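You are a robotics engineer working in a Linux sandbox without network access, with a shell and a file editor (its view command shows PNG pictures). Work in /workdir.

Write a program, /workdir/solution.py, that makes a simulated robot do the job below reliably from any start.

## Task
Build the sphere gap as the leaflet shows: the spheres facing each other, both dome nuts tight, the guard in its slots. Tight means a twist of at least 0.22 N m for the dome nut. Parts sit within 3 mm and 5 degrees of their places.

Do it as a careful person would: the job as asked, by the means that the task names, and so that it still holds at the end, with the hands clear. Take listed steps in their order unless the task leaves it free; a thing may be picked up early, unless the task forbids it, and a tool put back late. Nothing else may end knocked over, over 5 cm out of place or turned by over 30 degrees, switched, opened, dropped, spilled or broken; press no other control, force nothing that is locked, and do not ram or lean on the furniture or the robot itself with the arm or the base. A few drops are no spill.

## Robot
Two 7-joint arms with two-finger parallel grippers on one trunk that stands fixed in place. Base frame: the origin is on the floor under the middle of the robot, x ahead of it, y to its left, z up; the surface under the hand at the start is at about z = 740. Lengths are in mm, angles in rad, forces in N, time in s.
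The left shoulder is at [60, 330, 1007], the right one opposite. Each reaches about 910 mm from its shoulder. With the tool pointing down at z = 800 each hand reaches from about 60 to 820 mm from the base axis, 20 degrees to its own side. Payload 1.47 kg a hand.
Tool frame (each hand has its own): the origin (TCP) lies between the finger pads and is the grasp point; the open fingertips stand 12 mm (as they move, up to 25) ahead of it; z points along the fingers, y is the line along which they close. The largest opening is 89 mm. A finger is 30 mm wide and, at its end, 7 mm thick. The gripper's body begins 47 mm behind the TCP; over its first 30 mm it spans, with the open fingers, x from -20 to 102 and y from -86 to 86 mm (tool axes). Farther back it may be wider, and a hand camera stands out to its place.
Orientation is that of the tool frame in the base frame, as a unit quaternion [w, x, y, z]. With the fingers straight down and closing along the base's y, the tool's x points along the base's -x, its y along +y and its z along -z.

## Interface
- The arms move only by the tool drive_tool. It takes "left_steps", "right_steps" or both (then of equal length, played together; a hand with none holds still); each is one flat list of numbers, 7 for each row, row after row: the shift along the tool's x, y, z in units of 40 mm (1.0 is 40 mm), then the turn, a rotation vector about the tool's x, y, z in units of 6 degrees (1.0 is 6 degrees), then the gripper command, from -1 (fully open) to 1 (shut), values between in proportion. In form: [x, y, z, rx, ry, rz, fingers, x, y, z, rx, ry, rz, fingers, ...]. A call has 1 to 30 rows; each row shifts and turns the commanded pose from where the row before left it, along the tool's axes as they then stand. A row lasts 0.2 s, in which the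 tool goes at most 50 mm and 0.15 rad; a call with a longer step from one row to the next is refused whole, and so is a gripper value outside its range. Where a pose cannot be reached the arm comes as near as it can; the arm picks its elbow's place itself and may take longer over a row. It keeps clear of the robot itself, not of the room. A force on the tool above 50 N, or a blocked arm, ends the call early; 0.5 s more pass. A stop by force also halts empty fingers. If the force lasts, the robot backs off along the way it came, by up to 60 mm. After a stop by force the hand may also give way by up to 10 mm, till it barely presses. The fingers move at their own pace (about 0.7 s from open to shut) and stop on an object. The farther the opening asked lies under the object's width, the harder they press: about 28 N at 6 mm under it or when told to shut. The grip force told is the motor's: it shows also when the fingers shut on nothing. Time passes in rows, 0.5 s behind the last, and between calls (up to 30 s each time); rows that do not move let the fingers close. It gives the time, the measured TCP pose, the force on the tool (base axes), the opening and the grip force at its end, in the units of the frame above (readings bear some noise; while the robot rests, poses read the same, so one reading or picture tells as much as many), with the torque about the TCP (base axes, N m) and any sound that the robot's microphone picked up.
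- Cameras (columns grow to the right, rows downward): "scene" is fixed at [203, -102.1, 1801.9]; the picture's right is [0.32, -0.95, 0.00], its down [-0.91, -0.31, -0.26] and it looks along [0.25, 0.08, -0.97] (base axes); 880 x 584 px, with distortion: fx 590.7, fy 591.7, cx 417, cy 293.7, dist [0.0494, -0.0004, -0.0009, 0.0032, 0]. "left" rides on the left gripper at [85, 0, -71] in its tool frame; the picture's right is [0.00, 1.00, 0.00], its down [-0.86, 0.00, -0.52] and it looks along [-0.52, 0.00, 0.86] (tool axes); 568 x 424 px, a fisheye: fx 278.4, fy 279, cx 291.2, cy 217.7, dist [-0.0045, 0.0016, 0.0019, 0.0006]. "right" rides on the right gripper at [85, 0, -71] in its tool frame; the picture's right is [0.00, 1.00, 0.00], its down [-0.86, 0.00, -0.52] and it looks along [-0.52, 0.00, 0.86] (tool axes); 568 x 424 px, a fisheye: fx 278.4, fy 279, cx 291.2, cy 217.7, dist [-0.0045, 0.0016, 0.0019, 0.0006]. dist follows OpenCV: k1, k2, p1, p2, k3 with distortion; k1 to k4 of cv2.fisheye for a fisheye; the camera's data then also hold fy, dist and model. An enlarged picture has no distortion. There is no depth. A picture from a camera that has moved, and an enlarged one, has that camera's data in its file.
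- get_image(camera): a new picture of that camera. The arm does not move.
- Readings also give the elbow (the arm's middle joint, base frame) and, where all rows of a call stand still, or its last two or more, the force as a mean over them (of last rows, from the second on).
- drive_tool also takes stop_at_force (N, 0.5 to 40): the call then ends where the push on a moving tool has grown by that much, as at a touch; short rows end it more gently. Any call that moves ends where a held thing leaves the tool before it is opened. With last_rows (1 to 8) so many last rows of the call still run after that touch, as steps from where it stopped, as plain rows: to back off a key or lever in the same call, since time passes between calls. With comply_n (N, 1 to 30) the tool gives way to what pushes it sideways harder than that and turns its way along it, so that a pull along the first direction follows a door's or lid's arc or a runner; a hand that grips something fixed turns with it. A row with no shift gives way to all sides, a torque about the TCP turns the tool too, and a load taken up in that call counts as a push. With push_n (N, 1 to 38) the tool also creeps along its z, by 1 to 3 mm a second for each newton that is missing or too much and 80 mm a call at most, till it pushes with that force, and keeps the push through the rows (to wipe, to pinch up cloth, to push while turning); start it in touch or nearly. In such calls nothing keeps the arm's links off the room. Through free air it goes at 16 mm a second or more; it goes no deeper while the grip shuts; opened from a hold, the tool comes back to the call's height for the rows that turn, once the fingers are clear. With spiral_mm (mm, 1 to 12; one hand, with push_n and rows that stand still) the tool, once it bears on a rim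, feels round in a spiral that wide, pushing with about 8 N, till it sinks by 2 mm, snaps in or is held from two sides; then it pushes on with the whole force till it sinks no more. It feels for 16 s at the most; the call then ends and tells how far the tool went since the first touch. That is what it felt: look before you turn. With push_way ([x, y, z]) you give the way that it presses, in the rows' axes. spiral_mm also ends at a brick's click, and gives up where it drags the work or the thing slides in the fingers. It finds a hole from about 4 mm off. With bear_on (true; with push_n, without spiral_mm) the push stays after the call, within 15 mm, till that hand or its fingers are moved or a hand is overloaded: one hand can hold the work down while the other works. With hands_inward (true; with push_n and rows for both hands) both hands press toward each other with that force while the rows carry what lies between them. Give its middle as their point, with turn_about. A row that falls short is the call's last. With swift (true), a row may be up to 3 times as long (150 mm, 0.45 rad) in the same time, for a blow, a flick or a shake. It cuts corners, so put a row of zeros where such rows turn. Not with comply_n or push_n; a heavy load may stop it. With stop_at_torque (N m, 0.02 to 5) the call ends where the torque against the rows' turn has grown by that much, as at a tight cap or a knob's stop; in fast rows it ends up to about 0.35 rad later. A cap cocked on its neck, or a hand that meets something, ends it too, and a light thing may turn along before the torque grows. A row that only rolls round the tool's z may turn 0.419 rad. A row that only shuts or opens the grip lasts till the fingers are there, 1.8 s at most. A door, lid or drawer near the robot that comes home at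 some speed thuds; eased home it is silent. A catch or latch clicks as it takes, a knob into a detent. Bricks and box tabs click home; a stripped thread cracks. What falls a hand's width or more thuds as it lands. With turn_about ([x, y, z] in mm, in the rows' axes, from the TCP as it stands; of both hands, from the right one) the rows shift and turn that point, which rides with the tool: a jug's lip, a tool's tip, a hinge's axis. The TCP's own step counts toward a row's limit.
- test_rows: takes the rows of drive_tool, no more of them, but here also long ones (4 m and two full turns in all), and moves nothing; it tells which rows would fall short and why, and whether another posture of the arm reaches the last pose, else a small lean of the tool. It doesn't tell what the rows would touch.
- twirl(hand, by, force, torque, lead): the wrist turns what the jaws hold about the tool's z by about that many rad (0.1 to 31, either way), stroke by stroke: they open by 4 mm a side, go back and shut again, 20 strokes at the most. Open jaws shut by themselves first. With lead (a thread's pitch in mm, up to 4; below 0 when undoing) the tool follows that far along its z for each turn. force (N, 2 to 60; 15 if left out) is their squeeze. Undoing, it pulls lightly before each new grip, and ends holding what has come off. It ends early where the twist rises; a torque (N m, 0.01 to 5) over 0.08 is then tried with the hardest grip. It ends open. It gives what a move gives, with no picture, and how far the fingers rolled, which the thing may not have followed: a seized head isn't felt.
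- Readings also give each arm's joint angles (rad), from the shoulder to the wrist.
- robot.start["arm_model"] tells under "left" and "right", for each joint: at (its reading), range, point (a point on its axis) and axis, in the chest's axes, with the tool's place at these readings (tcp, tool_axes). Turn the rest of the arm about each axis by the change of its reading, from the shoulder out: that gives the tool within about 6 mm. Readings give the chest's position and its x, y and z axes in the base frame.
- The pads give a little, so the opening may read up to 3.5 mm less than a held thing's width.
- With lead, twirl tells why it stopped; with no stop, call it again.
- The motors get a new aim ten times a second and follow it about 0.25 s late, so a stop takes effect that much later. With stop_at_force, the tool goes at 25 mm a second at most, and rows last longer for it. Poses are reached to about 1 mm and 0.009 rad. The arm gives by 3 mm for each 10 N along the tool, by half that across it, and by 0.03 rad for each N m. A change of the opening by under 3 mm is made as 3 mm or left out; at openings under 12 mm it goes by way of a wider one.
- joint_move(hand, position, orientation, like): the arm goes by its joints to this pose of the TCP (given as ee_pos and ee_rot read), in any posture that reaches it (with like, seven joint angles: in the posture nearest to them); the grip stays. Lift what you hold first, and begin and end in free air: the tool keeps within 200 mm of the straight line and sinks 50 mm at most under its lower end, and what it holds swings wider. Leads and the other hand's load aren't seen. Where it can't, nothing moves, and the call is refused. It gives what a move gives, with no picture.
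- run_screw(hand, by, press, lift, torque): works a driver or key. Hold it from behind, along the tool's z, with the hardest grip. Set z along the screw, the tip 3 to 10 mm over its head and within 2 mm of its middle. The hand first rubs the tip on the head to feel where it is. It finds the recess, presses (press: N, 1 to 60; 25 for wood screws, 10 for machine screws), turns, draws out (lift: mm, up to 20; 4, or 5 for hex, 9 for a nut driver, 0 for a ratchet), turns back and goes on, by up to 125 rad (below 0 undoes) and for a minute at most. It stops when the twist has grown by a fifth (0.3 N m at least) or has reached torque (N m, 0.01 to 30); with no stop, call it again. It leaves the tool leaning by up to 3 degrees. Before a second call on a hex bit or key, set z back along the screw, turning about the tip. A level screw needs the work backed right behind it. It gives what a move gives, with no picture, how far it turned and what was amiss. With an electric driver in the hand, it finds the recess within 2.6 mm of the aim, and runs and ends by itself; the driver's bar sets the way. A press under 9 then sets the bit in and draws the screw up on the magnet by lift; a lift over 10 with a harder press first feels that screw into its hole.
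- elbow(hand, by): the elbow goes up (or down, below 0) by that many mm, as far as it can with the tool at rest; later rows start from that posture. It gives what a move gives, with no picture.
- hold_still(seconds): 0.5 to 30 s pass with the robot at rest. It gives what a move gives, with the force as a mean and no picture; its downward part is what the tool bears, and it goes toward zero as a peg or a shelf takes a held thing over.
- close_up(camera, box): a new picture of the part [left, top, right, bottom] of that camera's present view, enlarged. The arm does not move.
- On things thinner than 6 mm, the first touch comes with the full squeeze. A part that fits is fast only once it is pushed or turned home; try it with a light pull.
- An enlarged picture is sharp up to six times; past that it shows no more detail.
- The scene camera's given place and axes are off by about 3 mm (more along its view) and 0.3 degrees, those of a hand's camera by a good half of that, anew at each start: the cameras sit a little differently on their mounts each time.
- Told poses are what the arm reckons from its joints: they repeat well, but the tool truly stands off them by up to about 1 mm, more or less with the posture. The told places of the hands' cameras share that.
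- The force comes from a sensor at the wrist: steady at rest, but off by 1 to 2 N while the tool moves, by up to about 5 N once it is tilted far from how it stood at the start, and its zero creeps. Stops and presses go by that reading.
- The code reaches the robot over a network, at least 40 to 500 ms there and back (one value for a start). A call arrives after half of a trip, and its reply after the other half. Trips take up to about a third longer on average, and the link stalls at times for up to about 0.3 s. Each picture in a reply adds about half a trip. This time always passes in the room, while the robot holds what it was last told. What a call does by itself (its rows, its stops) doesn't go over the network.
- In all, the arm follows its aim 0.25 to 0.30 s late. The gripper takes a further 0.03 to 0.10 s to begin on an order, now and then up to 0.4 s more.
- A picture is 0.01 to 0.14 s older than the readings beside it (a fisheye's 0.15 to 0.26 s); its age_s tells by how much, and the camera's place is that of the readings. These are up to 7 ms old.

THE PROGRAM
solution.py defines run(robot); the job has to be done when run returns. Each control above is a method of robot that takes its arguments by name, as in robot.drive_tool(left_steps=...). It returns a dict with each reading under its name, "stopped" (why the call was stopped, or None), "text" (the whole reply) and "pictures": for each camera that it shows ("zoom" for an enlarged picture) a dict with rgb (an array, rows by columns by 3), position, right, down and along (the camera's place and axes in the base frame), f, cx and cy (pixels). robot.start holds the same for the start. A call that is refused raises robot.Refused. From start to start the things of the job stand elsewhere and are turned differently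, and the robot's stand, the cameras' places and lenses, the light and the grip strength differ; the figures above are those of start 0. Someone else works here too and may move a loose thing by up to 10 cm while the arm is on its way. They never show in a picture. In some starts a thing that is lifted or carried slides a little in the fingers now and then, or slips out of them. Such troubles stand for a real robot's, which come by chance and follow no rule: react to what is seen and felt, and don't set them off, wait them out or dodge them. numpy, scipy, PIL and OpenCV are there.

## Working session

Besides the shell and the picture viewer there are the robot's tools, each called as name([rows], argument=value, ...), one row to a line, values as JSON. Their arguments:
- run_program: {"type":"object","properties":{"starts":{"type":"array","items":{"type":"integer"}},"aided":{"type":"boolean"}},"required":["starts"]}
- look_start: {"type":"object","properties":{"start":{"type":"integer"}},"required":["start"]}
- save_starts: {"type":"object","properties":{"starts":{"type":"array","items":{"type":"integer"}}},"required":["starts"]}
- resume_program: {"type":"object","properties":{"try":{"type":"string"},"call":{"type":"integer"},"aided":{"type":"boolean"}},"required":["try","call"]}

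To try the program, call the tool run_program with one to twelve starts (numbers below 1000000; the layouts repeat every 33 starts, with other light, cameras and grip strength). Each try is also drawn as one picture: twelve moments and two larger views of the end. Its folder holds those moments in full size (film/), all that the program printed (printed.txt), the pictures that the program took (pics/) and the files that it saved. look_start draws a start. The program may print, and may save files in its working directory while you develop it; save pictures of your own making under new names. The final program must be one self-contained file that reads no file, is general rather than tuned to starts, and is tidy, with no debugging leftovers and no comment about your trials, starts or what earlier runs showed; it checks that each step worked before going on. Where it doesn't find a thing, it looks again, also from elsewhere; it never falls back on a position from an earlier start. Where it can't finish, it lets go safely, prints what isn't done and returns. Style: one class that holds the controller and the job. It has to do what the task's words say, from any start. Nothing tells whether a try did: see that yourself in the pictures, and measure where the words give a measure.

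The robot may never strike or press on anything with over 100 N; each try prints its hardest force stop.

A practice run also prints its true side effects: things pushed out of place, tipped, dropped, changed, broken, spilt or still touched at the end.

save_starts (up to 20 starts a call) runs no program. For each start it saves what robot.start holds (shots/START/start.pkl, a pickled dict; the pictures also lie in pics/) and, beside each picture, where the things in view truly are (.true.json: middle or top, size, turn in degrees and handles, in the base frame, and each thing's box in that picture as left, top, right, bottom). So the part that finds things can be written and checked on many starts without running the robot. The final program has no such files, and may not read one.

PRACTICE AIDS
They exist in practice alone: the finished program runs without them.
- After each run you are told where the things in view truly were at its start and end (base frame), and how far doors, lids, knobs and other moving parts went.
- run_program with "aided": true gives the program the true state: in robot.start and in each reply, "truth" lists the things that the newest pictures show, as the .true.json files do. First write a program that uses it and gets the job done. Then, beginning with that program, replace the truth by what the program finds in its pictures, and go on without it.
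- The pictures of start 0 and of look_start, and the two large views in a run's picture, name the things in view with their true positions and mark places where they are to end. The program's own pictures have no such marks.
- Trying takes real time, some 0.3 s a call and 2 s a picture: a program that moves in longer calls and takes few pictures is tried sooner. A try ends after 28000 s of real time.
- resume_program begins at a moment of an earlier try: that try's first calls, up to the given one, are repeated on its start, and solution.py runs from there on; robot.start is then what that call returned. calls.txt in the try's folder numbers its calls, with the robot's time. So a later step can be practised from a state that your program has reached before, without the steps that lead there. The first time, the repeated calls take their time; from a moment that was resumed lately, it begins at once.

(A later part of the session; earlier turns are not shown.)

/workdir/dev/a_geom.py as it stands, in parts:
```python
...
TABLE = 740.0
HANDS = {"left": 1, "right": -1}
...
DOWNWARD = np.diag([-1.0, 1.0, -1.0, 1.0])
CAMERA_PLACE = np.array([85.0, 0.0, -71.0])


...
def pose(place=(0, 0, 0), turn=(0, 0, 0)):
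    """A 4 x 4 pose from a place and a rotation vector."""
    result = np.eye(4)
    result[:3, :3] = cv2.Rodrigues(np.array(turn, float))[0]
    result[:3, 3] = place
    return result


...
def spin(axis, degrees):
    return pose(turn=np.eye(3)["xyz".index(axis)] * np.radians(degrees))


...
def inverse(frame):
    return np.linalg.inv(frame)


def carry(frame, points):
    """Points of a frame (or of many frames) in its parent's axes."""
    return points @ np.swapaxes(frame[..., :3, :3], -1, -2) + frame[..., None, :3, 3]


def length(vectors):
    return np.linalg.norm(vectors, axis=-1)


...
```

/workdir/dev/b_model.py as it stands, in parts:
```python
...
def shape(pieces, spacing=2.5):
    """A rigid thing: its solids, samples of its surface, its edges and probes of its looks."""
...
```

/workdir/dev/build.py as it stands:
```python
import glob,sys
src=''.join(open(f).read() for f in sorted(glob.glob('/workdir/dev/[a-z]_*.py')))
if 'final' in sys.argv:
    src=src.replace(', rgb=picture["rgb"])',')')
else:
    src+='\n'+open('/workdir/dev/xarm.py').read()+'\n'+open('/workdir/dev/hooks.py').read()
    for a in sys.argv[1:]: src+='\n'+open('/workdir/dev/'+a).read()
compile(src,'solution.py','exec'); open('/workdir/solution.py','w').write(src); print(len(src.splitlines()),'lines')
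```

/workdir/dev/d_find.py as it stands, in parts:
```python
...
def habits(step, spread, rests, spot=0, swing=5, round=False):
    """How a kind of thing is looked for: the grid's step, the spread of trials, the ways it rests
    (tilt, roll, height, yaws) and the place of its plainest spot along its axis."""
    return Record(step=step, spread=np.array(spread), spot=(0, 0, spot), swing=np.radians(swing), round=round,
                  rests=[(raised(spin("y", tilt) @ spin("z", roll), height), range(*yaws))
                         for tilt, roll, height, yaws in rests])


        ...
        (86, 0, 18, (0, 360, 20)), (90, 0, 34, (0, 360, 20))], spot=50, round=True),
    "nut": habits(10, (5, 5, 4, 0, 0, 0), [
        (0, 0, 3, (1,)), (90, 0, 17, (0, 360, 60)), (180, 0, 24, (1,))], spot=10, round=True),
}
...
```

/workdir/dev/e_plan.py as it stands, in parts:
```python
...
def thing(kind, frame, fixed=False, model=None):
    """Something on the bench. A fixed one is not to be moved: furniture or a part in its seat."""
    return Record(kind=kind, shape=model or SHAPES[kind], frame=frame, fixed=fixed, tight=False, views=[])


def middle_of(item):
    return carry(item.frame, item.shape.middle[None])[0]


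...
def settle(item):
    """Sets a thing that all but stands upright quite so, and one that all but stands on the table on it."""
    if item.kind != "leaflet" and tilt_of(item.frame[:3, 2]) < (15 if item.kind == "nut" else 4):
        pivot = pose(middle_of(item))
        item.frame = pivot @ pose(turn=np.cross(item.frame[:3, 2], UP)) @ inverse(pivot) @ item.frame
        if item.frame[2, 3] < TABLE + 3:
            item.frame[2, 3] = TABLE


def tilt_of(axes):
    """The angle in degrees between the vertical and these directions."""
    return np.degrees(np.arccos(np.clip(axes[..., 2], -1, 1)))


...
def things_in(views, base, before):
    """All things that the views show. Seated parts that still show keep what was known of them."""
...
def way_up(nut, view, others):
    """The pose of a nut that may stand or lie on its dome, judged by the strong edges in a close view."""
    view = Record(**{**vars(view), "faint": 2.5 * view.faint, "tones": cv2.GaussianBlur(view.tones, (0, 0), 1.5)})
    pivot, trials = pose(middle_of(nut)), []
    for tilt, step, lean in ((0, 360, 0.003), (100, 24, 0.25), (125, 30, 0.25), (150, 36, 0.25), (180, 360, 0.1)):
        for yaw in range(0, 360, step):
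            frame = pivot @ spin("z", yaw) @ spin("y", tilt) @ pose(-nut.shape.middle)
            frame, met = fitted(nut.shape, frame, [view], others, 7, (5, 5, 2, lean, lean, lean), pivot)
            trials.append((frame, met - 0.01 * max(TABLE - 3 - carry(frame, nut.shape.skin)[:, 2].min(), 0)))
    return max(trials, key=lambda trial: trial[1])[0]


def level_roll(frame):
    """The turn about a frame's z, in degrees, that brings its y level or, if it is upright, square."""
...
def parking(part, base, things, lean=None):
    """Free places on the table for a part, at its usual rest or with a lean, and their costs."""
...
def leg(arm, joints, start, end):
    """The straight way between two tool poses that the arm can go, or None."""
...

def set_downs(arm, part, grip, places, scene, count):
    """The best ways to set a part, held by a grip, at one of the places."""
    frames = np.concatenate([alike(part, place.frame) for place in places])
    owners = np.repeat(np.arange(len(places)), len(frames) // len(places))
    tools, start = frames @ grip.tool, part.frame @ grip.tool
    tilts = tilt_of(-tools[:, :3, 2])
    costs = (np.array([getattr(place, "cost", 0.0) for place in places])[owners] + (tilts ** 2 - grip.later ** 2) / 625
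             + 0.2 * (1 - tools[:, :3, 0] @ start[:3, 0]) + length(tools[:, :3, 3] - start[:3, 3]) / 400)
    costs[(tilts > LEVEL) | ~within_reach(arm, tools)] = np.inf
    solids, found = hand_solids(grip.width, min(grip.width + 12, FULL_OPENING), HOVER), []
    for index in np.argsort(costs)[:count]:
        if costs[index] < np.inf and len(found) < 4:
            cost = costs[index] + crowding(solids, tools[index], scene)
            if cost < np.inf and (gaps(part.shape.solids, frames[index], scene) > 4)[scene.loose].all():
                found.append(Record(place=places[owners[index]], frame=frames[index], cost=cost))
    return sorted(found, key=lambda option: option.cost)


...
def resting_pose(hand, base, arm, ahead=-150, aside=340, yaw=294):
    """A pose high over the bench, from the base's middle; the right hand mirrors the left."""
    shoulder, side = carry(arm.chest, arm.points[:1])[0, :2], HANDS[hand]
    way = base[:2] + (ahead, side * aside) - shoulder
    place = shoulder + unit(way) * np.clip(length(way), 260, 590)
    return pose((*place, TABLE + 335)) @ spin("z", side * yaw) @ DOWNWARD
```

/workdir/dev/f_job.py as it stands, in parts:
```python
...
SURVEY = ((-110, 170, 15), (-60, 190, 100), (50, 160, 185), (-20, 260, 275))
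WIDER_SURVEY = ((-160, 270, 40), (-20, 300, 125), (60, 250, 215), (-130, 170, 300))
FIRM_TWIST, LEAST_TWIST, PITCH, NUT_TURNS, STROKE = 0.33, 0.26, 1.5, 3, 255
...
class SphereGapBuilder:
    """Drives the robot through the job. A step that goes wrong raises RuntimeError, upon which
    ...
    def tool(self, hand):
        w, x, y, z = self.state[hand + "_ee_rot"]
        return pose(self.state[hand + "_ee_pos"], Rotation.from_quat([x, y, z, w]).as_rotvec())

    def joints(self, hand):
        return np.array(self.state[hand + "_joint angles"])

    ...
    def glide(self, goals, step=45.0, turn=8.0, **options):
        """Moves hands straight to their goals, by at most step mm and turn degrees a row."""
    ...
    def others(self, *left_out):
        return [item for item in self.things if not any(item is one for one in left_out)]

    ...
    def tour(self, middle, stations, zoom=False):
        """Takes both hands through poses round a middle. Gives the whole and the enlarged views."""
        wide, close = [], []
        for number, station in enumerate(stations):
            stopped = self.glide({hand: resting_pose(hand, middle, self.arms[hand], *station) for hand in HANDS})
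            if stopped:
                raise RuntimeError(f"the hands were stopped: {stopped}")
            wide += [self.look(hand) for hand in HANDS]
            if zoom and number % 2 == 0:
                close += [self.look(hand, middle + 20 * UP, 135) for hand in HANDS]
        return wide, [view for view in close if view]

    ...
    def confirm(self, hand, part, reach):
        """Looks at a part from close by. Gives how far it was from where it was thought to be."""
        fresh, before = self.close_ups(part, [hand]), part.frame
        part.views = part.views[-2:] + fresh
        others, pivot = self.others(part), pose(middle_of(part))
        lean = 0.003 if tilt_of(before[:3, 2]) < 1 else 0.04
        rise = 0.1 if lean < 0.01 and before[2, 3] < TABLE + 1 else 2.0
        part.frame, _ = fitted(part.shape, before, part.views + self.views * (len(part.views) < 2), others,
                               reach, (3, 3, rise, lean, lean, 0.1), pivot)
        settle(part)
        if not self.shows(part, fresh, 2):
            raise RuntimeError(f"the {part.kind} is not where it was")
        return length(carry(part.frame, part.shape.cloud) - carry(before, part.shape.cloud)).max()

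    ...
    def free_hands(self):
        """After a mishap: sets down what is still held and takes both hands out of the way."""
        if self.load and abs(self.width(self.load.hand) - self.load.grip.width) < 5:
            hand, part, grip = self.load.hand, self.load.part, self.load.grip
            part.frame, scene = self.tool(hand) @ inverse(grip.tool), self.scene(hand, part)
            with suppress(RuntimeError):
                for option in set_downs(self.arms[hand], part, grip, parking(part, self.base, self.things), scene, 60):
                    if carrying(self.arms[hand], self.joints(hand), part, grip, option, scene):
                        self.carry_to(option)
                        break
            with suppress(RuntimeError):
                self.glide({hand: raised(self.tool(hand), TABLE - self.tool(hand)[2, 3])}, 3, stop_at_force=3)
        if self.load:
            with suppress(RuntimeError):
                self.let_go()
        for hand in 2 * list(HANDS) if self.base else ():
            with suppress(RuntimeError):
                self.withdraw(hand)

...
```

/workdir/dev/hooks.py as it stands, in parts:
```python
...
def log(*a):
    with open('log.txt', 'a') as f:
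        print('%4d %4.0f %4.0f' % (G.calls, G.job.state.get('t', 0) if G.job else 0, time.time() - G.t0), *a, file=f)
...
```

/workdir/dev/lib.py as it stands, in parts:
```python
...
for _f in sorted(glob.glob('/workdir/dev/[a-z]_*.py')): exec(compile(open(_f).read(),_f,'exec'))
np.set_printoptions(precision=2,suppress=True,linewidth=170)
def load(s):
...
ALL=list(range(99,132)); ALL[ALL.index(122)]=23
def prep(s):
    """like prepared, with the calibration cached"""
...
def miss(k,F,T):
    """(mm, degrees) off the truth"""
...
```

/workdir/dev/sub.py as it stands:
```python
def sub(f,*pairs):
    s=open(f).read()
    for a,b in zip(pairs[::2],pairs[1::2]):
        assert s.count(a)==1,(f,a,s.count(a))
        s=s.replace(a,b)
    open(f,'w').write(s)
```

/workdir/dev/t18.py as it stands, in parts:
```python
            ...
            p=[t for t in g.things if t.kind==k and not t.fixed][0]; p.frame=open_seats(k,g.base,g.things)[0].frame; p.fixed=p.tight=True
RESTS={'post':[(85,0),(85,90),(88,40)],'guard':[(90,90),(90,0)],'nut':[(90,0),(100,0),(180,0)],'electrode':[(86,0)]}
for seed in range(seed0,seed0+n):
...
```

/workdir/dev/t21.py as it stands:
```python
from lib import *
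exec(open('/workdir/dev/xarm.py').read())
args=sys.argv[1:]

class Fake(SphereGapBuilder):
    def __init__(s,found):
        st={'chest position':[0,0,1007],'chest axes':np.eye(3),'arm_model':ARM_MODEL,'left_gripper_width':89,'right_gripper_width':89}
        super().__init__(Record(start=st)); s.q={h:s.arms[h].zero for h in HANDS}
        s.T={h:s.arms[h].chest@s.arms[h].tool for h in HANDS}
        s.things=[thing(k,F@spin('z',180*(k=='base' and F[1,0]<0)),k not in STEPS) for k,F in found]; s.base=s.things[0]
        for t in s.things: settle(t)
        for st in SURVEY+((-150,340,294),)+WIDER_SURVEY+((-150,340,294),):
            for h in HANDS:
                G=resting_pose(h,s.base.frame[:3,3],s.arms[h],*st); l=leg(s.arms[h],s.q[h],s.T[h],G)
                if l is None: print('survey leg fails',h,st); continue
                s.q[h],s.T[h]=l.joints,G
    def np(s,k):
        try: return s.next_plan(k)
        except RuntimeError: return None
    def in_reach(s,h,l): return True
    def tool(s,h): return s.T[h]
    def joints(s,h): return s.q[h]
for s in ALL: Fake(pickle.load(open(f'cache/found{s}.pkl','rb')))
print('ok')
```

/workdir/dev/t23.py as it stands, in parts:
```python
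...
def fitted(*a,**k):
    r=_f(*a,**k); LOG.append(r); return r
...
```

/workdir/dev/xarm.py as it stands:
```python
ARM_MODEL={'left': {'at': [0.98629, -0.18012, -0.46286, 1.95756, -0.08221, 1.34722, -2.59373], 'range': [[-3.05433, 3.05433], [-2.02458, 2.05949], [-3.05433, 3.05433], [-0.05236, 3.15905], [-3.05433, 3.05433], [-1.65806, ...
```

```bash
cd /workdir; python3 - <<'E'
import cv2,glob,numpy as np
ims=[]
for r in ('101','111'):
    fs=sorted(glob.glob(f'runs/022_start{r}/film/*')); print(fs[-3:])
    ims+= [cv2.imread(f) for f in fs[-2:]]
ims=[cv2.resize(i,(800,int(800*i.shape[0]/i.shape[1]))) for i in ims]
H=max(i.shape[0] for i in ims); ims=[np.pad(i,((0,H-i.shape[0]),(0,0),(0,0))) for i in ims]
cv2.imwrite('pics/a.png',np.vstack([np.hstack(ims[:2]),np.hstack(ims[2:])]))
E
grep survey runs/022_start101/log.txt | tail -1 | tr ';' '\n'; grep survey runs/022_start111/log.txt | tail -4 | tr ';' '\n' | grep -E "guard|base|holder"
```

```text
['runs/022_start101/film/09_1018s.png', 'runs/022_start101/film/10_1193s.png', 'runs/022_start101/film/11_1358s.png']
['runs/022_start111/film/09_707s.png', 'runs/022_start111/film/10_981s.png', 'runs/022_start111/film/11_1069s.png']
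 722 1329 1859 survey base[490.1 -10.2 756.6] t0 y90 
 post#[489.9 -85.2 818.7] t0 y-90 ERR[-0.1 -0.2  0.7] tr
 post#[490.   64.6 818.5] t0 y90 ERR[-0.  -0.4  0.5] tru
 electrode#[490.4  60.8 867.4] t90 y-90 ERR[0.4 0.8 0.4] tru
 electrode#[490.4 -81.5 867.2] t90 y89 ERR[ 0.4 -0.5  0.2] tru
 nut#[490.1 -85.7 888.3] t1 y-22 ERR[ 0.1 -0.7  4.3] true
 nut#[490.6  66.3 888.9] t0 y-1 ERR[0.6 1.3 4.9] tru
 leaflet[746.   -8.  871.4] t30 y-86 
 holder[431.7 238.8 760. ] t0 y-94 ERR[-0.3  0.8  0. ] tru
 guard[ 557.3 -147.3  785.3] t90 y30 ERR[ 0.3 -0.3 -0.7] true
 560  932 1263 survey base[439.1  90.5 756.6] t0 y90 
 holder[401.6 330.9 760. ] t0 y-97 ERR[-0.4  0.9  0. ] tru
 585  970 1330 survey base[439.1  90.5 756.6] t0 y90 
 holder[401.9 330.8 760. ] t0 y-96 ERR[-0.1  0.8  0. ] tru
 guard[ 239.7 -181.1  782. ] t84 y173 ERR[-174.3   59.9  -46. ] true
 609 1010 1383 survey base[439.1  90.5 756.6] t0 y90 
 holder[401.4 330.7 760. ] t0 y-96 ERR[-0.6  0.7  0. ] tru
 634 1050 1451 survey base[439.1  90.5 756.6] t0 y90 
 holder[401.3 330.7 760. ] t0 y-96 ERR[-0.7  0.7  0. ] tru
 guard[ 237.5 -201.3  779.1] t88 y-180 ERR[-176.5   39.7  -48.9] true
```

View /workdir/pics/a.png

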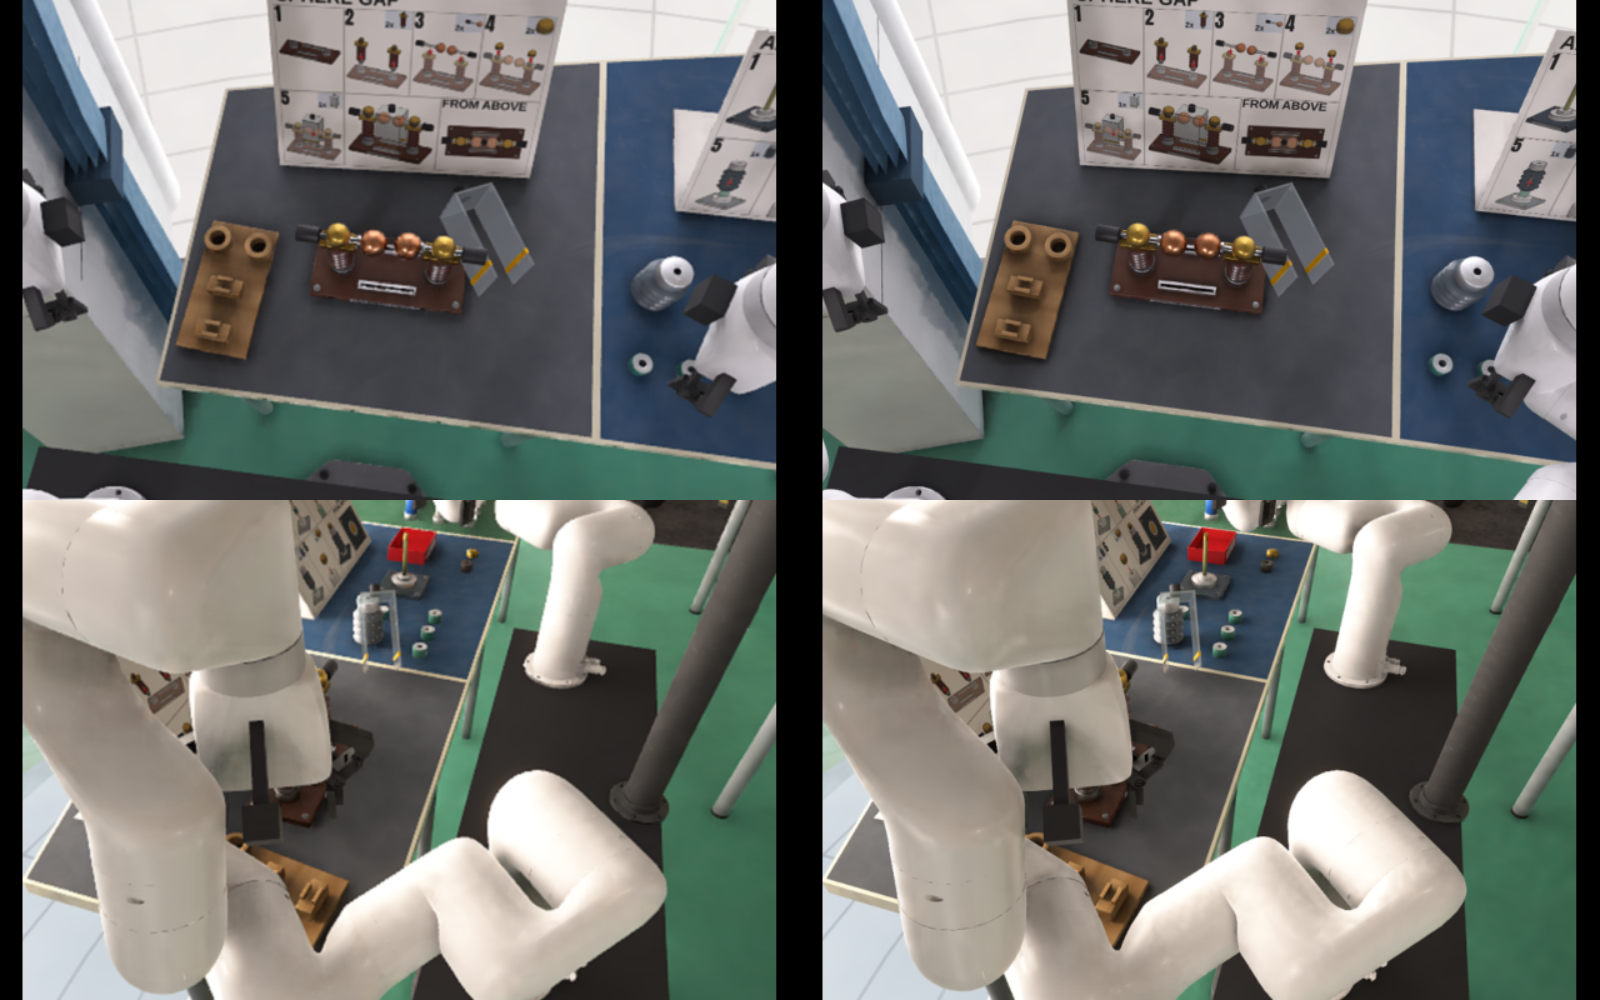

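```bash
cd /workdir/dev; python3 - <<'E'
from sub import sub
sub('e_plan.py','''    return max(trials, key=lambda trial: trial[1])[0]


def level_roll''','''    frame = max(trials, key=lambda trial: trial[1] + 0.03 * (trial is trials[0]))[0]
    return nut.frame if tilt_of((inverse(nut.frame) @ frame)[:3, 2]) < 10 else frame


def level_roll''',
'''    """Sets a thing that all but stands upright quite so, and one that all but stands on the table on it."""
    if item.kind != "leaflet"''','''    """Sets a thing that all but stands upright quite so, and one that all but rests on the table on it."""
    if item.kind == "electrode":
        item.frame[2, 3] += np.clip(TABLE - carry(item.frame, item.shape.skin)[:, 2].min(), 0, 3.5)
    elif item.kind != "leaflet"''',
'def set_downs(arm, part, grip, places, scene, count):\n    """The best ways to set a part, held by a grip, at one of the places."""',
'def set_downs(arm, part, grip, places, scene, trials, most=4):\n    """The best ways to set a part, held by a grip, at one of the places."""',
'''np.argsort(costs)[:count]:
        if costs[index] < np.inf and len(found) < 4:''','''np.argsort(costs)[:trials]:
        if costs[index] < np.inf and len(found) < most:''')
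sub('d_find.py','''    "nut": habits(10, (5, 5, 4, 0, 0, 0), [
        (0, 0, 3, (1,)), (90, 0, 17, (0, 360, 60)), (180, 0, 24, (1,))], spot=10, round=True),''','''    "nut": habits(10, (5, 5, 4, 0, 0, 0), [(0, 0, 3, (1,))], spot=10, round=True),''')
sub('f_job.py','''        others, pivot = self.others(part), pose(middle_of(part))
        lean = 0.003 if tilt_of(before[:3, 2]) < 1 else 0.04
        rise = 0.1 if lean < 0.01 and before[2, 3] < TABLE + 1 else 2.0
        part.frame, _ = fitted(part.shape, before, part.views + self.views * (len(part.views) < 2), others,
                               reach, (3, 3, rise, lean, lean, 0.1), pivot)
''','''        if part.kind == "nut" and fresh and reach > 5:
            part.frame = way_up(part, fresh[0], self.others(part))
        lean = 0.003 if tilt_of(part.frame[:3, 2]) < 1 else 0.04
        rise = 0.1 if lean < 0.01 and part.frame[2, 3] < TABLE + 1 else 2.0
        part.frame, _ = fitted(part.shape, part.frame, part.views + self.views * (len(part.views) < 2),
                               self.others(part), reach, (3, 3, rise, lean, lean, 0.1), pose(middle_of(part)))
''',
'''            stopped = self.glide({hand: resting_pose(hand, middle, self.arms[hand], *station) for hand in HANDS})
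            if stopped:
                raise RuntimeError(f"the hands were stopped: {stopped}")
''','''            self.glide({hand: resting_pose(hand, middle, self.arms[hand], *station) for hand in HANDS})
''',
'parking(part, self.base, self.things), scene, 60):','parking(part, self.base, self.things), scene, 90, 30):',
'WIDER_SURVEY = ((-160, 270, 40), (-20, 300, 125), (60, 250, 215), (-130, 170, 300))','WIDER_SURVEY = ((-100, 90, 45), (0, 280, 125), (10, 90, 200), (-90, 230, 270))')
sub('a_geom.py','CAMERA_PLACE = np.array([85.0, 0.0, -71.0])\n','')
sub('lib.py','np.set_printoptions(precision=2','CAMERA_PLACE = np.array([85.0, 0.0, -71.0])\nnp.set_printoptions(precision=2')
sub('t18.py',"'nut':[(90,0),(100,0),(180,0)]","'nut':[(107,0),(146,0)]")
E
grep -n CAMERA_PLACE *.py | cut -c1-80; timeout 400 python3 t21.py | sort | uniq -c; cat t2.py par.sh
```

```text
e3.py:39:        d=carry(inverse(self.tool(h)),np.array([P],float))[0]-CAMERA_PL
lib.py:3:CAMERA_PLACE = np.array([85.0, 0.0, -71.0])
lib.py:82:    C=pose(CAMERA_PLACE); C[:3,:3]=Rotation.from_matrix(np.array([[0,1
lib.py:89:    C=pose(CAMERA_PLACE); C[:3,:3]=Rotation.from_matrix(np.array([[0,1
xc.py:48:        d=carry(inverse(self.tool(h)),np.array([P],float))[0]-CAMERA_PL
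      1 ok
      3 survey leg fails left (10, 90, 200)
      2 survey leg fails right (-100, 90, 45)
      3 survey leg fails right (10, 90, 200)
from lib import *
args=sys.argv[1:]
SS=ALL[int(args[0][1])::2] if args[0][0]=='p' else [int(a) for a in args]
for s in SS:
    V,W,T,cal=prep(s); t0=time.time()
    things=[]; out=f'{s} '
    for k,n in (('base',1),('leaflet',1),('holder',1),('guard',1),('post',2),('electrode',2),('nut',2)):
        st=KINDS[k].step; t1=time.time()
        if k=='base': P=grid(np.arange(330,720,st),np.arange(-250,300,st))
        else: P=grid(np.arange(-220,300,st),np.arange(-370,340,st))+things[0].frame[:3,3]*(1,1,0)
        C=list(candidates(k,P,W,2*n+1))
        for i in range(n):
            sc=likeness(SHAPES[k],np.array(C),W); F=C.pop(sc.argmax())
            G,met=fitted(SHAPES[k],F,W,things,reach=5,slack=np.array(KINDS[k].spread)+[0,0,.3,.002,.002,.002],pivot=pose(carry(F,SHAPES[k].middle[None])[0]))
            th=Record(kind=k,shape=SHAPES[k],frame=G); things.append(th); claim(th,W)
            d,a=miss(k,G,T); bad=d>5 or a>8
            out+='%s%.2f'%(k[0],sc.max())+(' [!%.0f/%.0f>%.0f/%.0f] '%(*miss(k,F,T),d,a) if bad else ' ')
            if i==n-1 and n>1: out+='(%.2f) '%likeness(SHAPES[k],np.array(C),W).max()
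    pickle.dump([(t.kind,t.frame) for t in things],open(f'cache/found{s}.pkl','wb'))
    print(out,'%.0fs'%(time.time()-t0),flush=True)
    if len(SS)==1:
        sheet([draw(v,[(t.shape,t.frame) for t in things]) for v in W[2:8]],2)
cd /workdir/dev; export OMP_NUM_THREADS=1 OPENBLAS_NUM_THREADS=1; python3 $1 p0 > o0.txt 2>&1 & python3 $1 p1 > o1.txt 2>&1; wait; sort -n o0.txt o1.txt
```

```bash
cd /workdir/dev; python3 - <<'E'
from sub import sub
sub('f_job.py','WIDER_SURVEY = ((-100, 90, 45), (0, 280, 125), (10, 90, 200), (-90, 230, 270))','WIDER_SURVEY = ((-70, 270, 50), (10, 290, 125), (70, 260, 180), (-60, 210, 255))')
E
timeout 400 python3 t21.py | sort | uniq -c
cat > t25.py <<'E'
from lib import *
args=sys.argv[1:]
SS=ALL[int(args[0][1])::2] if args[0][0]=='p' else [int(a) for a in args]
for s in SS:
    V,W,T,cal=prep(s); t0=time.time(); out=f'{s} '
    for v in W: v.screens=[]
    B=dict(pickle.load(open(f'cache/found{s}.pkl','rb')))['base']; B=B@spin('z',180*(B[1,0]<0))
    th=things_in(W,thing('base',B,True),[])
    for t in th[1:]:
        d,a=miss(t.kind,t.frame,T); out+=t.kind[0]+('[!%.0f/%.0f]'%(d,a) if d>4 or a>8 else '%.0f'%d)+' '
    print(out,len(th),'%.0fs'%(time.time()-t0),flush=True)
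E
(timeout 2400 sh par.sh t25.py > r25.txt 2>&1 &) ; sleep 400; cat o0.txt o1.txt
```

```text
      1 ok
      2 survey leg fails right (-70, 270, 50)
99 l2 h1 g0 p0 p[!7/13] e1 e0 n1 n1  10 10s
101 l1 h1 g1 p0 p1 e1 e2 n1 n1  10 10s
103 l3 h2 g1 p2 p3 e1 e3 n1 n2  10 10s
105 l2 h0 g1 p1 p1 e1 e1 n1 n1  10 10s
107 l2 h2 g0 p1 p1 e1 e2 n1 n1  10 10s
109 l2 h1 g0 p1 p2 e1 e2 n1 n1  10 10s
111 l1 h1 g0 p1 p2 e0 e2 n1 n2  10 10s
113 l3 h0 g1 p1 p1 e1 e0 n1 n0  10 10s
115 l2 h1 g1 p1 p1 e1 e2 n1 n1  10 10s
117 l2 h0 g1 p0 p[!2/30] e2 e2 n0 n1  10 10s
119 l2 h1 g1 p1 p2 e3 e1 n1 n1  10 10s
121 l3 h2 g1 p2 p2 e1 e2 n2 n1  10 10s
123 l1 h1 g0 p2 p1 e1 e2 n0 n0  10 10s
125 l2 h1 g1 p1 p1 e2 e1 n2 n1  10 10s
127 l1 h2 g0 p2 p1 e1 e1 n1 n1  10 10s
129 l4 h1 g2 p3 p3 e1 e2 n1 n2  10 10s
131 l1 h2 g0 p2 p0 e1 e3 n1 n1  10 10s
100 l2 h0 g2 p2 p3 e1 e1 n2 n1  10 10s
102 l3 h1 g1 p1 p1 e0 e4 n1 n1  10 10s
104 l2 h1 g0 p1 p0 e1 e1 n1 n0  10 10s
106 l2 h2 g1 p2 p1 e1 e1 n1 n1  10 10s
108 l3 h1 g2 p1 p3 e2 e2 n2 n2  10 10s
110 l1 h1 g0 p1 p1 e1 e1 n1 n1  10 10s
112 l3 h1 g0 p1 p1 e1 e1 n2 n1  10 10s
114 l1 h1 g0 p1 p2 e1 e2 n2 n0  10 10s
116 l1 h1 g0 p1 p2 e1 e2 n1 n1  10 10s
118 l1 h0 g1 p1 p1 e1 e1 n1 n1  10 10s
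120 l1 h2 g1 p1 p2 e1 e1 n0 n1  10 10s
23 l2 h0 g1 p1 p1 e1 e1 n1 n1  10 10s
124 l2 h2 g0 p1 p1 e2 e3 n1 n2  10 10s
126 l2 h2 g1 p2 p1 e2 e2 n1 n1  10 10s
128 l2 h1 g1 p1 p1 e2 e1 n1 n2  10 10s
130 l2 h1 g1 p1 p[!2/16] e0 e1 n1 n1  10 10s
```

```bash
cd /workdir/dev; python3 - <<'E'
from sub import sub
sub('f_job.py','WIDER_SURVEY = ((-70, 270, 50),','WIDER_SURVEY = ((-60, 240, 40),')
E
timeout 400 python3 t21.py | sort | uniq -c; timeout 2400 sh par.sh t10.py > r10.txt 2>&1; cat r10.txt
```

```text
      1 ok
      2 survey leg fails right (-60, 240, 40)
Still running in the background as job /tmp/bash_jobs.1000/8f7bb2559fcf (pid 7958).
```

```bash
cd /workdir/dev; cat r10.txt; cat > t26.py <<'E'
from lib import *
exec(open('/workdir/dev/xarm.py').read())
st={'chest position':[0,0,1007],'chest axes':np.eye(3),'arm_model':ARM_MODEL}
g=SphereGapBuilder(Record(start=st)); REST=((-150,340,294),)
def test(W):
    bad=[]
    for s in ALL:
        B=dict(pickle.load(open(f'cache/found{s}.pkl','rb')))['base'][:3,3]
        for h in HANDS:
            a=g.arms[h]; q=a.zero; T=a.chest@a.tool
            for S in SURVEY+REST+W+REST+SURVEY+REST:
                G=resting_pose(h,B,a,*S); l=leg(a,q,T,G)
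                if l is None: bad.append((s,h,S,B[:2].round().tolist())); continue
                q,T=l.joints,G
    return bad
for f in ((-60,240,40),(-60,200,40),(-60,230,60),(-40,140,50)):
    print(f,test((f,)+WIDER_SURVEY[1:]),flush=True)
E
timeout 550 python3 t26.py
```

```text
23 pL1 pL1 eL2 eL9(17/15) nR1 *nR7(15/15) nR1 gR1  22s
99 *eL10w10 pL0 *pL5w38 *pL12(21/75)w38 pL0 eR2 *eL3w10 eL2 nR3 nR1 gR1  67s
100 *eL11(15/4)w10 pR0 pL1 eR2 *eL9(14/4)w10 eL2 nR1 nR4(15/15) gR1  36s
101 pL0 pL1 eL2 *eL5w10 eL3 nR1 nR5(15/15) gR1  29s
102 pL1 pL1 eR4(15/1) eL2 nR1 *nR5(15/15) nR2 gR1  24s
103 pL0 pL1 eR3(16/15) eL5 nL1 nR1 gR1  28s
104 *eL4 pL0 pL1 eL2 eR3 nR6(15/15) nR1 gR2(15/15)  26s
105 *eL6 pL0 pL1 eL2 eR3(11/15) nR1 nR2 gR1  26s
106 *eL5 *nL6 pR0 pL1 eL2 eR2 nR1 nR1 gR2(15/15)  31s
107 pL0 pL1 eL2 *eR12(15/4)w10 eL2 nR5(15/15) nR2 gR0  42s
108 pR0 *pR15(42/60)w38 pR1 eL2 eR6(20/15) nR3(15/15) nR1 gR0  32s
109 pL0 pL1 eL3 eL3 nR3(15/15) nR1 gR1  30s
110 *nL6 pR0 pL1 eL5(15/1) eL2 nR1 *nR2 nL1 gR2(15/15)  66s
111 *eR3 pL0 pL1 eR2 *eR9w10 eR2 nL2 nR1 gR1  45s
112 pL0 pL0 eL4(10/15) eL4(15/1) nR1 nR2 gR0  23s
113 *eL6w10 *eR7(19/4) pL1 pL1 eL2 eR3 nR1 nR1 gR1  33s
114 *eR3 *eL11(21/16)w10 *nL8(15/15) pL1 pL1 eR5(11/15) eR2 nR1 nR1 gR1  42s
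115 pR0 pL0 eL2 *eL6w10 eL2 nR1 nR4(15/15) gR1  23s
116 *gR2 pL0 pL2(15/15) eL2 eL3(5/14) nR1 *gR2 nR4 gR1  26s
117 pL2(30/15) pL1 eL2(19/1) eL3 nR1 nR2 gR1  15s
118 *eL6w10 *eL8(16/4) pR0 pL1 eL2 eR2 nR2 nL1 gR1  49s
119 *eL4(14/11) pR0 pL1 eL2(4/15) eR2 nR1 nR2 gR1  22s
120 pL1 pL0 eL2 eL3 nR1 nR5(15/15) gR1  26s
121 *eL4(19/4) *eL10w10 pR0 *pL7w38 *pR13(30/60)w38 pR1 eL4(11/15) eL2 nR1 nR2 gR1  64s
123 *eL3w10 pL0 *pL15(14/75)w38 pR0 eL3(22/15) eL2 nR1 *gR2 nR3(15/15) gR1  54s
124 *eL9w10 pR0 pL1 eL2 eL3 nR3(15/15) nR1 gR1  35s
125 *eR3(16/4) pL0 pL1 eR2 eL3 nR1 nR3(15/15) gR1  23s
126 pL0 pL1 eL2 eL3 nR1 nR2 gR1  12s
127 *eL9(22/21)w10 pL0 pL1 eL2 eL3 nL1 nR1 gR1  31s
128 *eL7w10 pL1 pL1 eR2 *eR4w10 eL2 nL2 nR1 gR1  53s
129 *eL5w10 pL0 pL0 eL2 eL3 nR1 nR2 gR1  28s
130 pL1 *pR12(24/60)w38 pL1 eR2 eL2 nL1 nR1 gR1  29s
131 *eL4 pR1(15/15) pL1 eR4(23/15) eL3(4/14) nR1 nR3(15/15) gR1(15/15)  38s
(-60, 240, 40) [(99, 'left', (-110, 170, 15), [540.0, -10.0]), (100, 'left', (-110, 170, 15), [539.0, -61.0]), (100, 'left', (50, 160, 185), [539.0, -61.0]), (110, 'right', (-150, 340, 294), [491.0, 140.0]), (113, 'right', (-60, 240, 40), [540.0, 90.0]), (113, 'right', (-110, 170, 15), [540.0, 90.0]), (113, 'right', (-60, 190, 100), [540.0, 90.0]), (113, 'right', (50, 160, 185), [540.0, 90.0]), (117, 'left', (-110, 170, 15), [491.0, -60.0]), (117, 'left', (-60, 190, 100), [491.0, -60.0]), (23, 'left', (-110, 170, 15), [541.0, -10.0]), (123, 'left', (-110, 170, 15), [490.0, -61.0]), (123, 'left', (-60, 190, 100), [490.0, -61.0]), (124, 'left', (-110, 170, 15), [541.0, -11.0]), (125, 'left', (-110, 170, 15), [540.0, -11.0]), (126, 'right', (-60, 240, 40), [539.0, 40.0]), (126, 'right', (-110, 170, 15), [539.0, 40.0]), (126, 'right', (-60, 190, 100), [539.0, 40.0]), (126, 'right', (50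, 160, 185), [539.0, 40.0]), (129, 'left', (-110, 170, 15), [539.0, -12.0]), (129, 'left', (50, 160, 185), [539.0, -12.0]), (130, 'left', (-110, 170, 15), [489.0, -61.0]), (130, 'left', (-60, 190, 100), [489.0, -61.0]), (131, 'left', (-110, 170, 15), [640.0, -9.0]), (131, 'left', (50, 160, 185), [640.0, -9.0]), (131, 'left', (-20, 260, 275), [640.0, -9.0])]
(-60, 200, 40) [(99, 'left', (-110, 170, 15), [540.0, -10.0]), (99, 'left', (50, 160, 185), [540.0, -10.0]), (100, 'left', (-110, 170, 15), [539.0, -61.0]), (100, 'left', (50, 160, 185), [539.0, -61.0]), (110, 'right', (-150, 340, 294), [491.0, 140.0]), (113, 'right', (70, 260, 180), [540.0, 90.0]), (113, 'right', (-60, 210, 255), [540.0, 90.0]), (113, 'right', (-110, 170, 15), [540.0, 90.0]), (113, 'right', (-60, 190, 100), [540.0, 90.0]), (113, 'right', (50, 160, 185), [540.0, 90.0]), (116, 'left', (-110, 170, 15), [540.0, -110.0]), (116, 'left', (50, 160, 185), [540.0, -110.0]), (117, 'left', (-110, 170, 15), [491.0, -60.0]), (117, 'left', (-60, 190, 100), [491.0, -60.0]), (23, 'left', (-110, 170, 15), [541.0, -10.0]), (23, 'left', (50, 160, 185), [541.0, -10.0]), (123, 'left', (-110, 170, 15), [490.0, -61.0]), (123, 'left', (-60, 190, 100), [490.0, -61.0]), (124, 'left', (-110, 170, 15), [541.0, -11.0]), (124, 'left', (50, 160, 185), [541.0, -11.0]), (125, 'left', (-110, 170, 15), [540.0, -11.0]), (125, 'left', (50, 160, 185), [540.0, -11.0]), (126, 'right', (-60, 200, 40), [539.0, 40.0]), (126, 'right', (-110, 170, 15), [539.0, 40.0]), (126, 'right', (-60, 190, 100), [539.0, 40.0]), (126, 'right', (50, 160, 185), [539.0, 40.0]), (129, 'left', (-110, 170, 15), [539.0, -12.0]), (129, 'left', (50, 160, 185), [539.0, -12.0]), (130, 'left', (-110, 170, 15), [489.0, -61.0]), (130, 'left', (-60, 190, 100), [489.0, -61.0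]), (131, 'left', (-110, 170, 15), [640.0, -9.0]), (131, 'left', (50, 160, 185), [640.0, -9.0]), (131, 'left', (-20, 260, 275), [640.0, -9.0])]
(-60, 230, 60) [(99, 'left', (-110, 170, 15), [540.0, -10.0]), (99, 'left', (50, 160, 185), [540.0, -10.0]), (100, 'left', (-110, 170, 15), [539.0, -61.0]), (100, 'left', (50, 160, 185), [539.0, -61.0]), (110, 'right', (-150, 340, 294), [491.0, 140.0]), (113, 'right', (70, 260, 180), [540.0, 90.0]), (113, 'right', (-60, 210, 255), [540.0, 90.0]), (113, 'right', (-110, 170, 15), [540.0, 90.0]), (113, 'right', (-60, 190, 100), [540.0, 90.0]), (113, 'right', (50, 160, 185), [540.0, 90.0]), (116, 'left', (-110, 170, 15), [540.0, -110.0]), (116, 'left', (50, 160, 185), [540.0, -110.0]), (117, 'left', (-110, 170, 15), [491.0, -60.0]), (117, 'left', (-60, 190, 100), [491.0, -60.0]), (23, 'left', (-110, 170, 15), [541.0, -10.0]), (23, 'left', (50, 160, 185), [541.0, -10.0]), (123, 'left', (-110, 170, 15), [490.0, -61.0]), (123, 'left', (-60, 190, 100), [490.0, -61.0]), (124, 'left', (-110, 170, 15), [541.0, -11.0]), (124, 'left', (50, 160, 185), [541.0, -11.0]), (125, 'left', (-110, 170, 15), [540.0, -11.0]), (125, 'left', (50, 160, 185), [540.0, -11.0]), (126, 'right', (-60, 230, 60), [539.0, 40.0]), (126, 'right', (-110, 170, 15), [539.0, 40.0]), (126, 'right', (-60, 190, 100), [539.0, 40.0]), (126, 'right', (50, 160, 185), [539.0, 40.0]), (129, 'left', (-110, 170, 15), [539.0, -12.0]), (129, 'left', (50, 160, 185), [539.0, -12.0]), (130, 'left', (-110, 170, 15), [489.0, -61.0]), (130, 'left', (-60, 190, 100), [489.0, -61.0]), (131, 'left', (-60, 190, 100), [640.0, -9.0]), (131, 'left', (50, 160, 185), [640.0, -9.0]), (131, 'left', (-20, 260, 275), [640.0, -9.0])]
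(-40, 140, 50) [(99, 'left', (-110, 170, 15), [540.0, -10.0]), (99, 'left', (50, 160, 185), [540.0, -10.0]), (100, 'left', (-110, 170, 15), [539.0, -61.0]), (100, 'left', (-60, 190, 100), [539.0, -61.0]), (113, 'right', (70, 260, 180), [540.0, 90.0]), (113, 'right', (-110, 170, 15), [540.0, 90.0]), (113, 'right', (-60, 190, 100), [540.0, 90.0]), (113, 'right', (50, 160, 185), [540.0, 90.0]), (116, 'left', (-110, 170, 15), [540.0, -110.0]), (116, 'left', (-60, 190, 100), [540.0, -110.0]), (116, 'left', (50, 160, 185), [540.0, -110.0]), (117, 'left', (-110, 170, 15), [491.0, -60.0]), (117, 'left', (-60, 190, 100), [491.0, -60.0]), (23, 'left', (-110, 170, 15), [541.0, -10.0]), (23, 'left', (50, 160, 185), [541.0, -10.0]), (123, 'left', (-110, 170, 15), [490.0, -61.0]), (123, 'left', (-60, 190, 100), [490.0, -61.0]), (124, 'left', (-110, 170, 15), [541.0, -11.0]), (124, 'left', (50, 160, 185), [541.0, -11.0]), (125, 'left', (-110, 170, 15), [540.0, -11.0]), (125, 'left', (50, 160, 185), [540.0, -11.0]), (126, 'left', (-110, 170, 15), [539.0, 40.0]), (126, 'right', (70, 260, 180), [539.0, 40.0]), (126, 'right', (-110, 170, 15), [539.0, 40.0]), (126, 'right', (-60, 190, 100), [539.0, 40.0]), (126, 'right', (50, 160, 185), [539.0, 40.0]), (129, 'left', (-110, 170, 15), [539.0, -12.0]), (129, 'left', (50, 160, 185), [539.0, -12.0]), (130, 'left', (-110, 170, 15), [489.0, -61.0]), (130, 'left', (-60, 190, 100), [489.0, -61.0]), (131, 'left', (50, 160, 185), [640.0, -9.0]), (131, 'left', (-20, 260, 275), [640.0, -9.0])]
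```

```bash
cd /workdir/dev; cat > x10.py <<'E'
def run(robot):
    g = G.job = SphereGapBuilder(robot); REST = ((-150, 340, 294),)
    for B in ((539, -61), (540, 90), (640, -9), (440, -110)):
        B = np.array([*B, TABLE]); log('BASE', B)
        for S in SURVEY + REST + WIDER_SURVEY + REST + SURVEY + REST:
            goals = {h: resting_pose(h, B, g.arms[h], *S) for h in HANDS}
            ok = [bool(leg(g.arms[h], g.joints(h), g.tool(h), goals[h])) for h in HANDS]
            r = g.glide(goals)
            log(S, ok, [round(length(g.tool(h)[:3, 3] - goals[h][:3, 3])) for h in HANDS], *[(g.joints(h), g.state[h + '_elbow']) for h in HANDS], r or '')
E
python3 build.py x10.py
```

```text
1780 lines
```

run_program(starts=[100], aided=true)

```text
start 100: the program ran to its end; ended at 258 s after 76 calls; force stops 0; side effects: none; picture: runs/023_start100/film.png
truly, at the start (base frame, mm): electrode post middle [611.0, 215.0, 812.0], turned -5.0 degrees; sphere electrode middle [394.0, 162.0, 761.0], turned -107.0 degrees; electrode post middle [434.0, -67.0, 802.0], turned 113.0 degrees; sphere electrode middle [638.0, -2.0, 757.0], turned 96.0 degrees; spark guard middle [542.0, -310.0, 824.0], turned 7.0 degrees; dome nut middle [635.0, -325.0, 752.0], turned 76.0 degrees; dome nut middle [423.0, -158.0, 752.0], turned -85.0 degrees; electrode holder middle [506.0, 164.0, 760.0], turned -92.0 degrees; varistor middle [440.0, -450.0, 751.0], turned -90.0 degrees; leaflet middle [752.0, -62.0, 873.0], turned -86.0 degrees; arrester housing middle [560.0, -470.0, 791.0], turned -90.0 degrees; varistor middle [440.0, -520.0, 751.0], turned -90.0 degrees
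truly, at the end (base frame, mm): electrode post middle [611.0, 215.0, 812.0], turned -5.0 degrees; sphere electrode middle [394.0, 162.0, 761.0], turned -107.0 degrees; electrode post middle [434.0, -67.0, 802.0], turned 113.0 degrees; sphere electrode middle [638.0, -2.0, 757.0], turned 96.0 degrees; spark guard middle [542.0, -310.0, 824.0], turned 7.0 degrees; dome nut middle [635.0, -325.0, 752.0], turned 76.0 degrees; dome nut middle [423.0, -158.0, 752.0], turned -85.0 degrees; varistor middle [440.0, -450.0, 751.0], turned -90.0 degrees; varistor middle [440.0, -520.0, 751.0], turned -90.0 degrees; varistor middle [440.0, -590.0, 751.0], turned -90.0 degrees; electrode holder middle [506.0, 164.0, 760.0], turned -92.0 degrees; arrester housing middle [560.0, -470.0, 791.0], turned -90.0 degrees; varistor middle [560.0, -570.0, 751.0], turned -90.0 degrees
```

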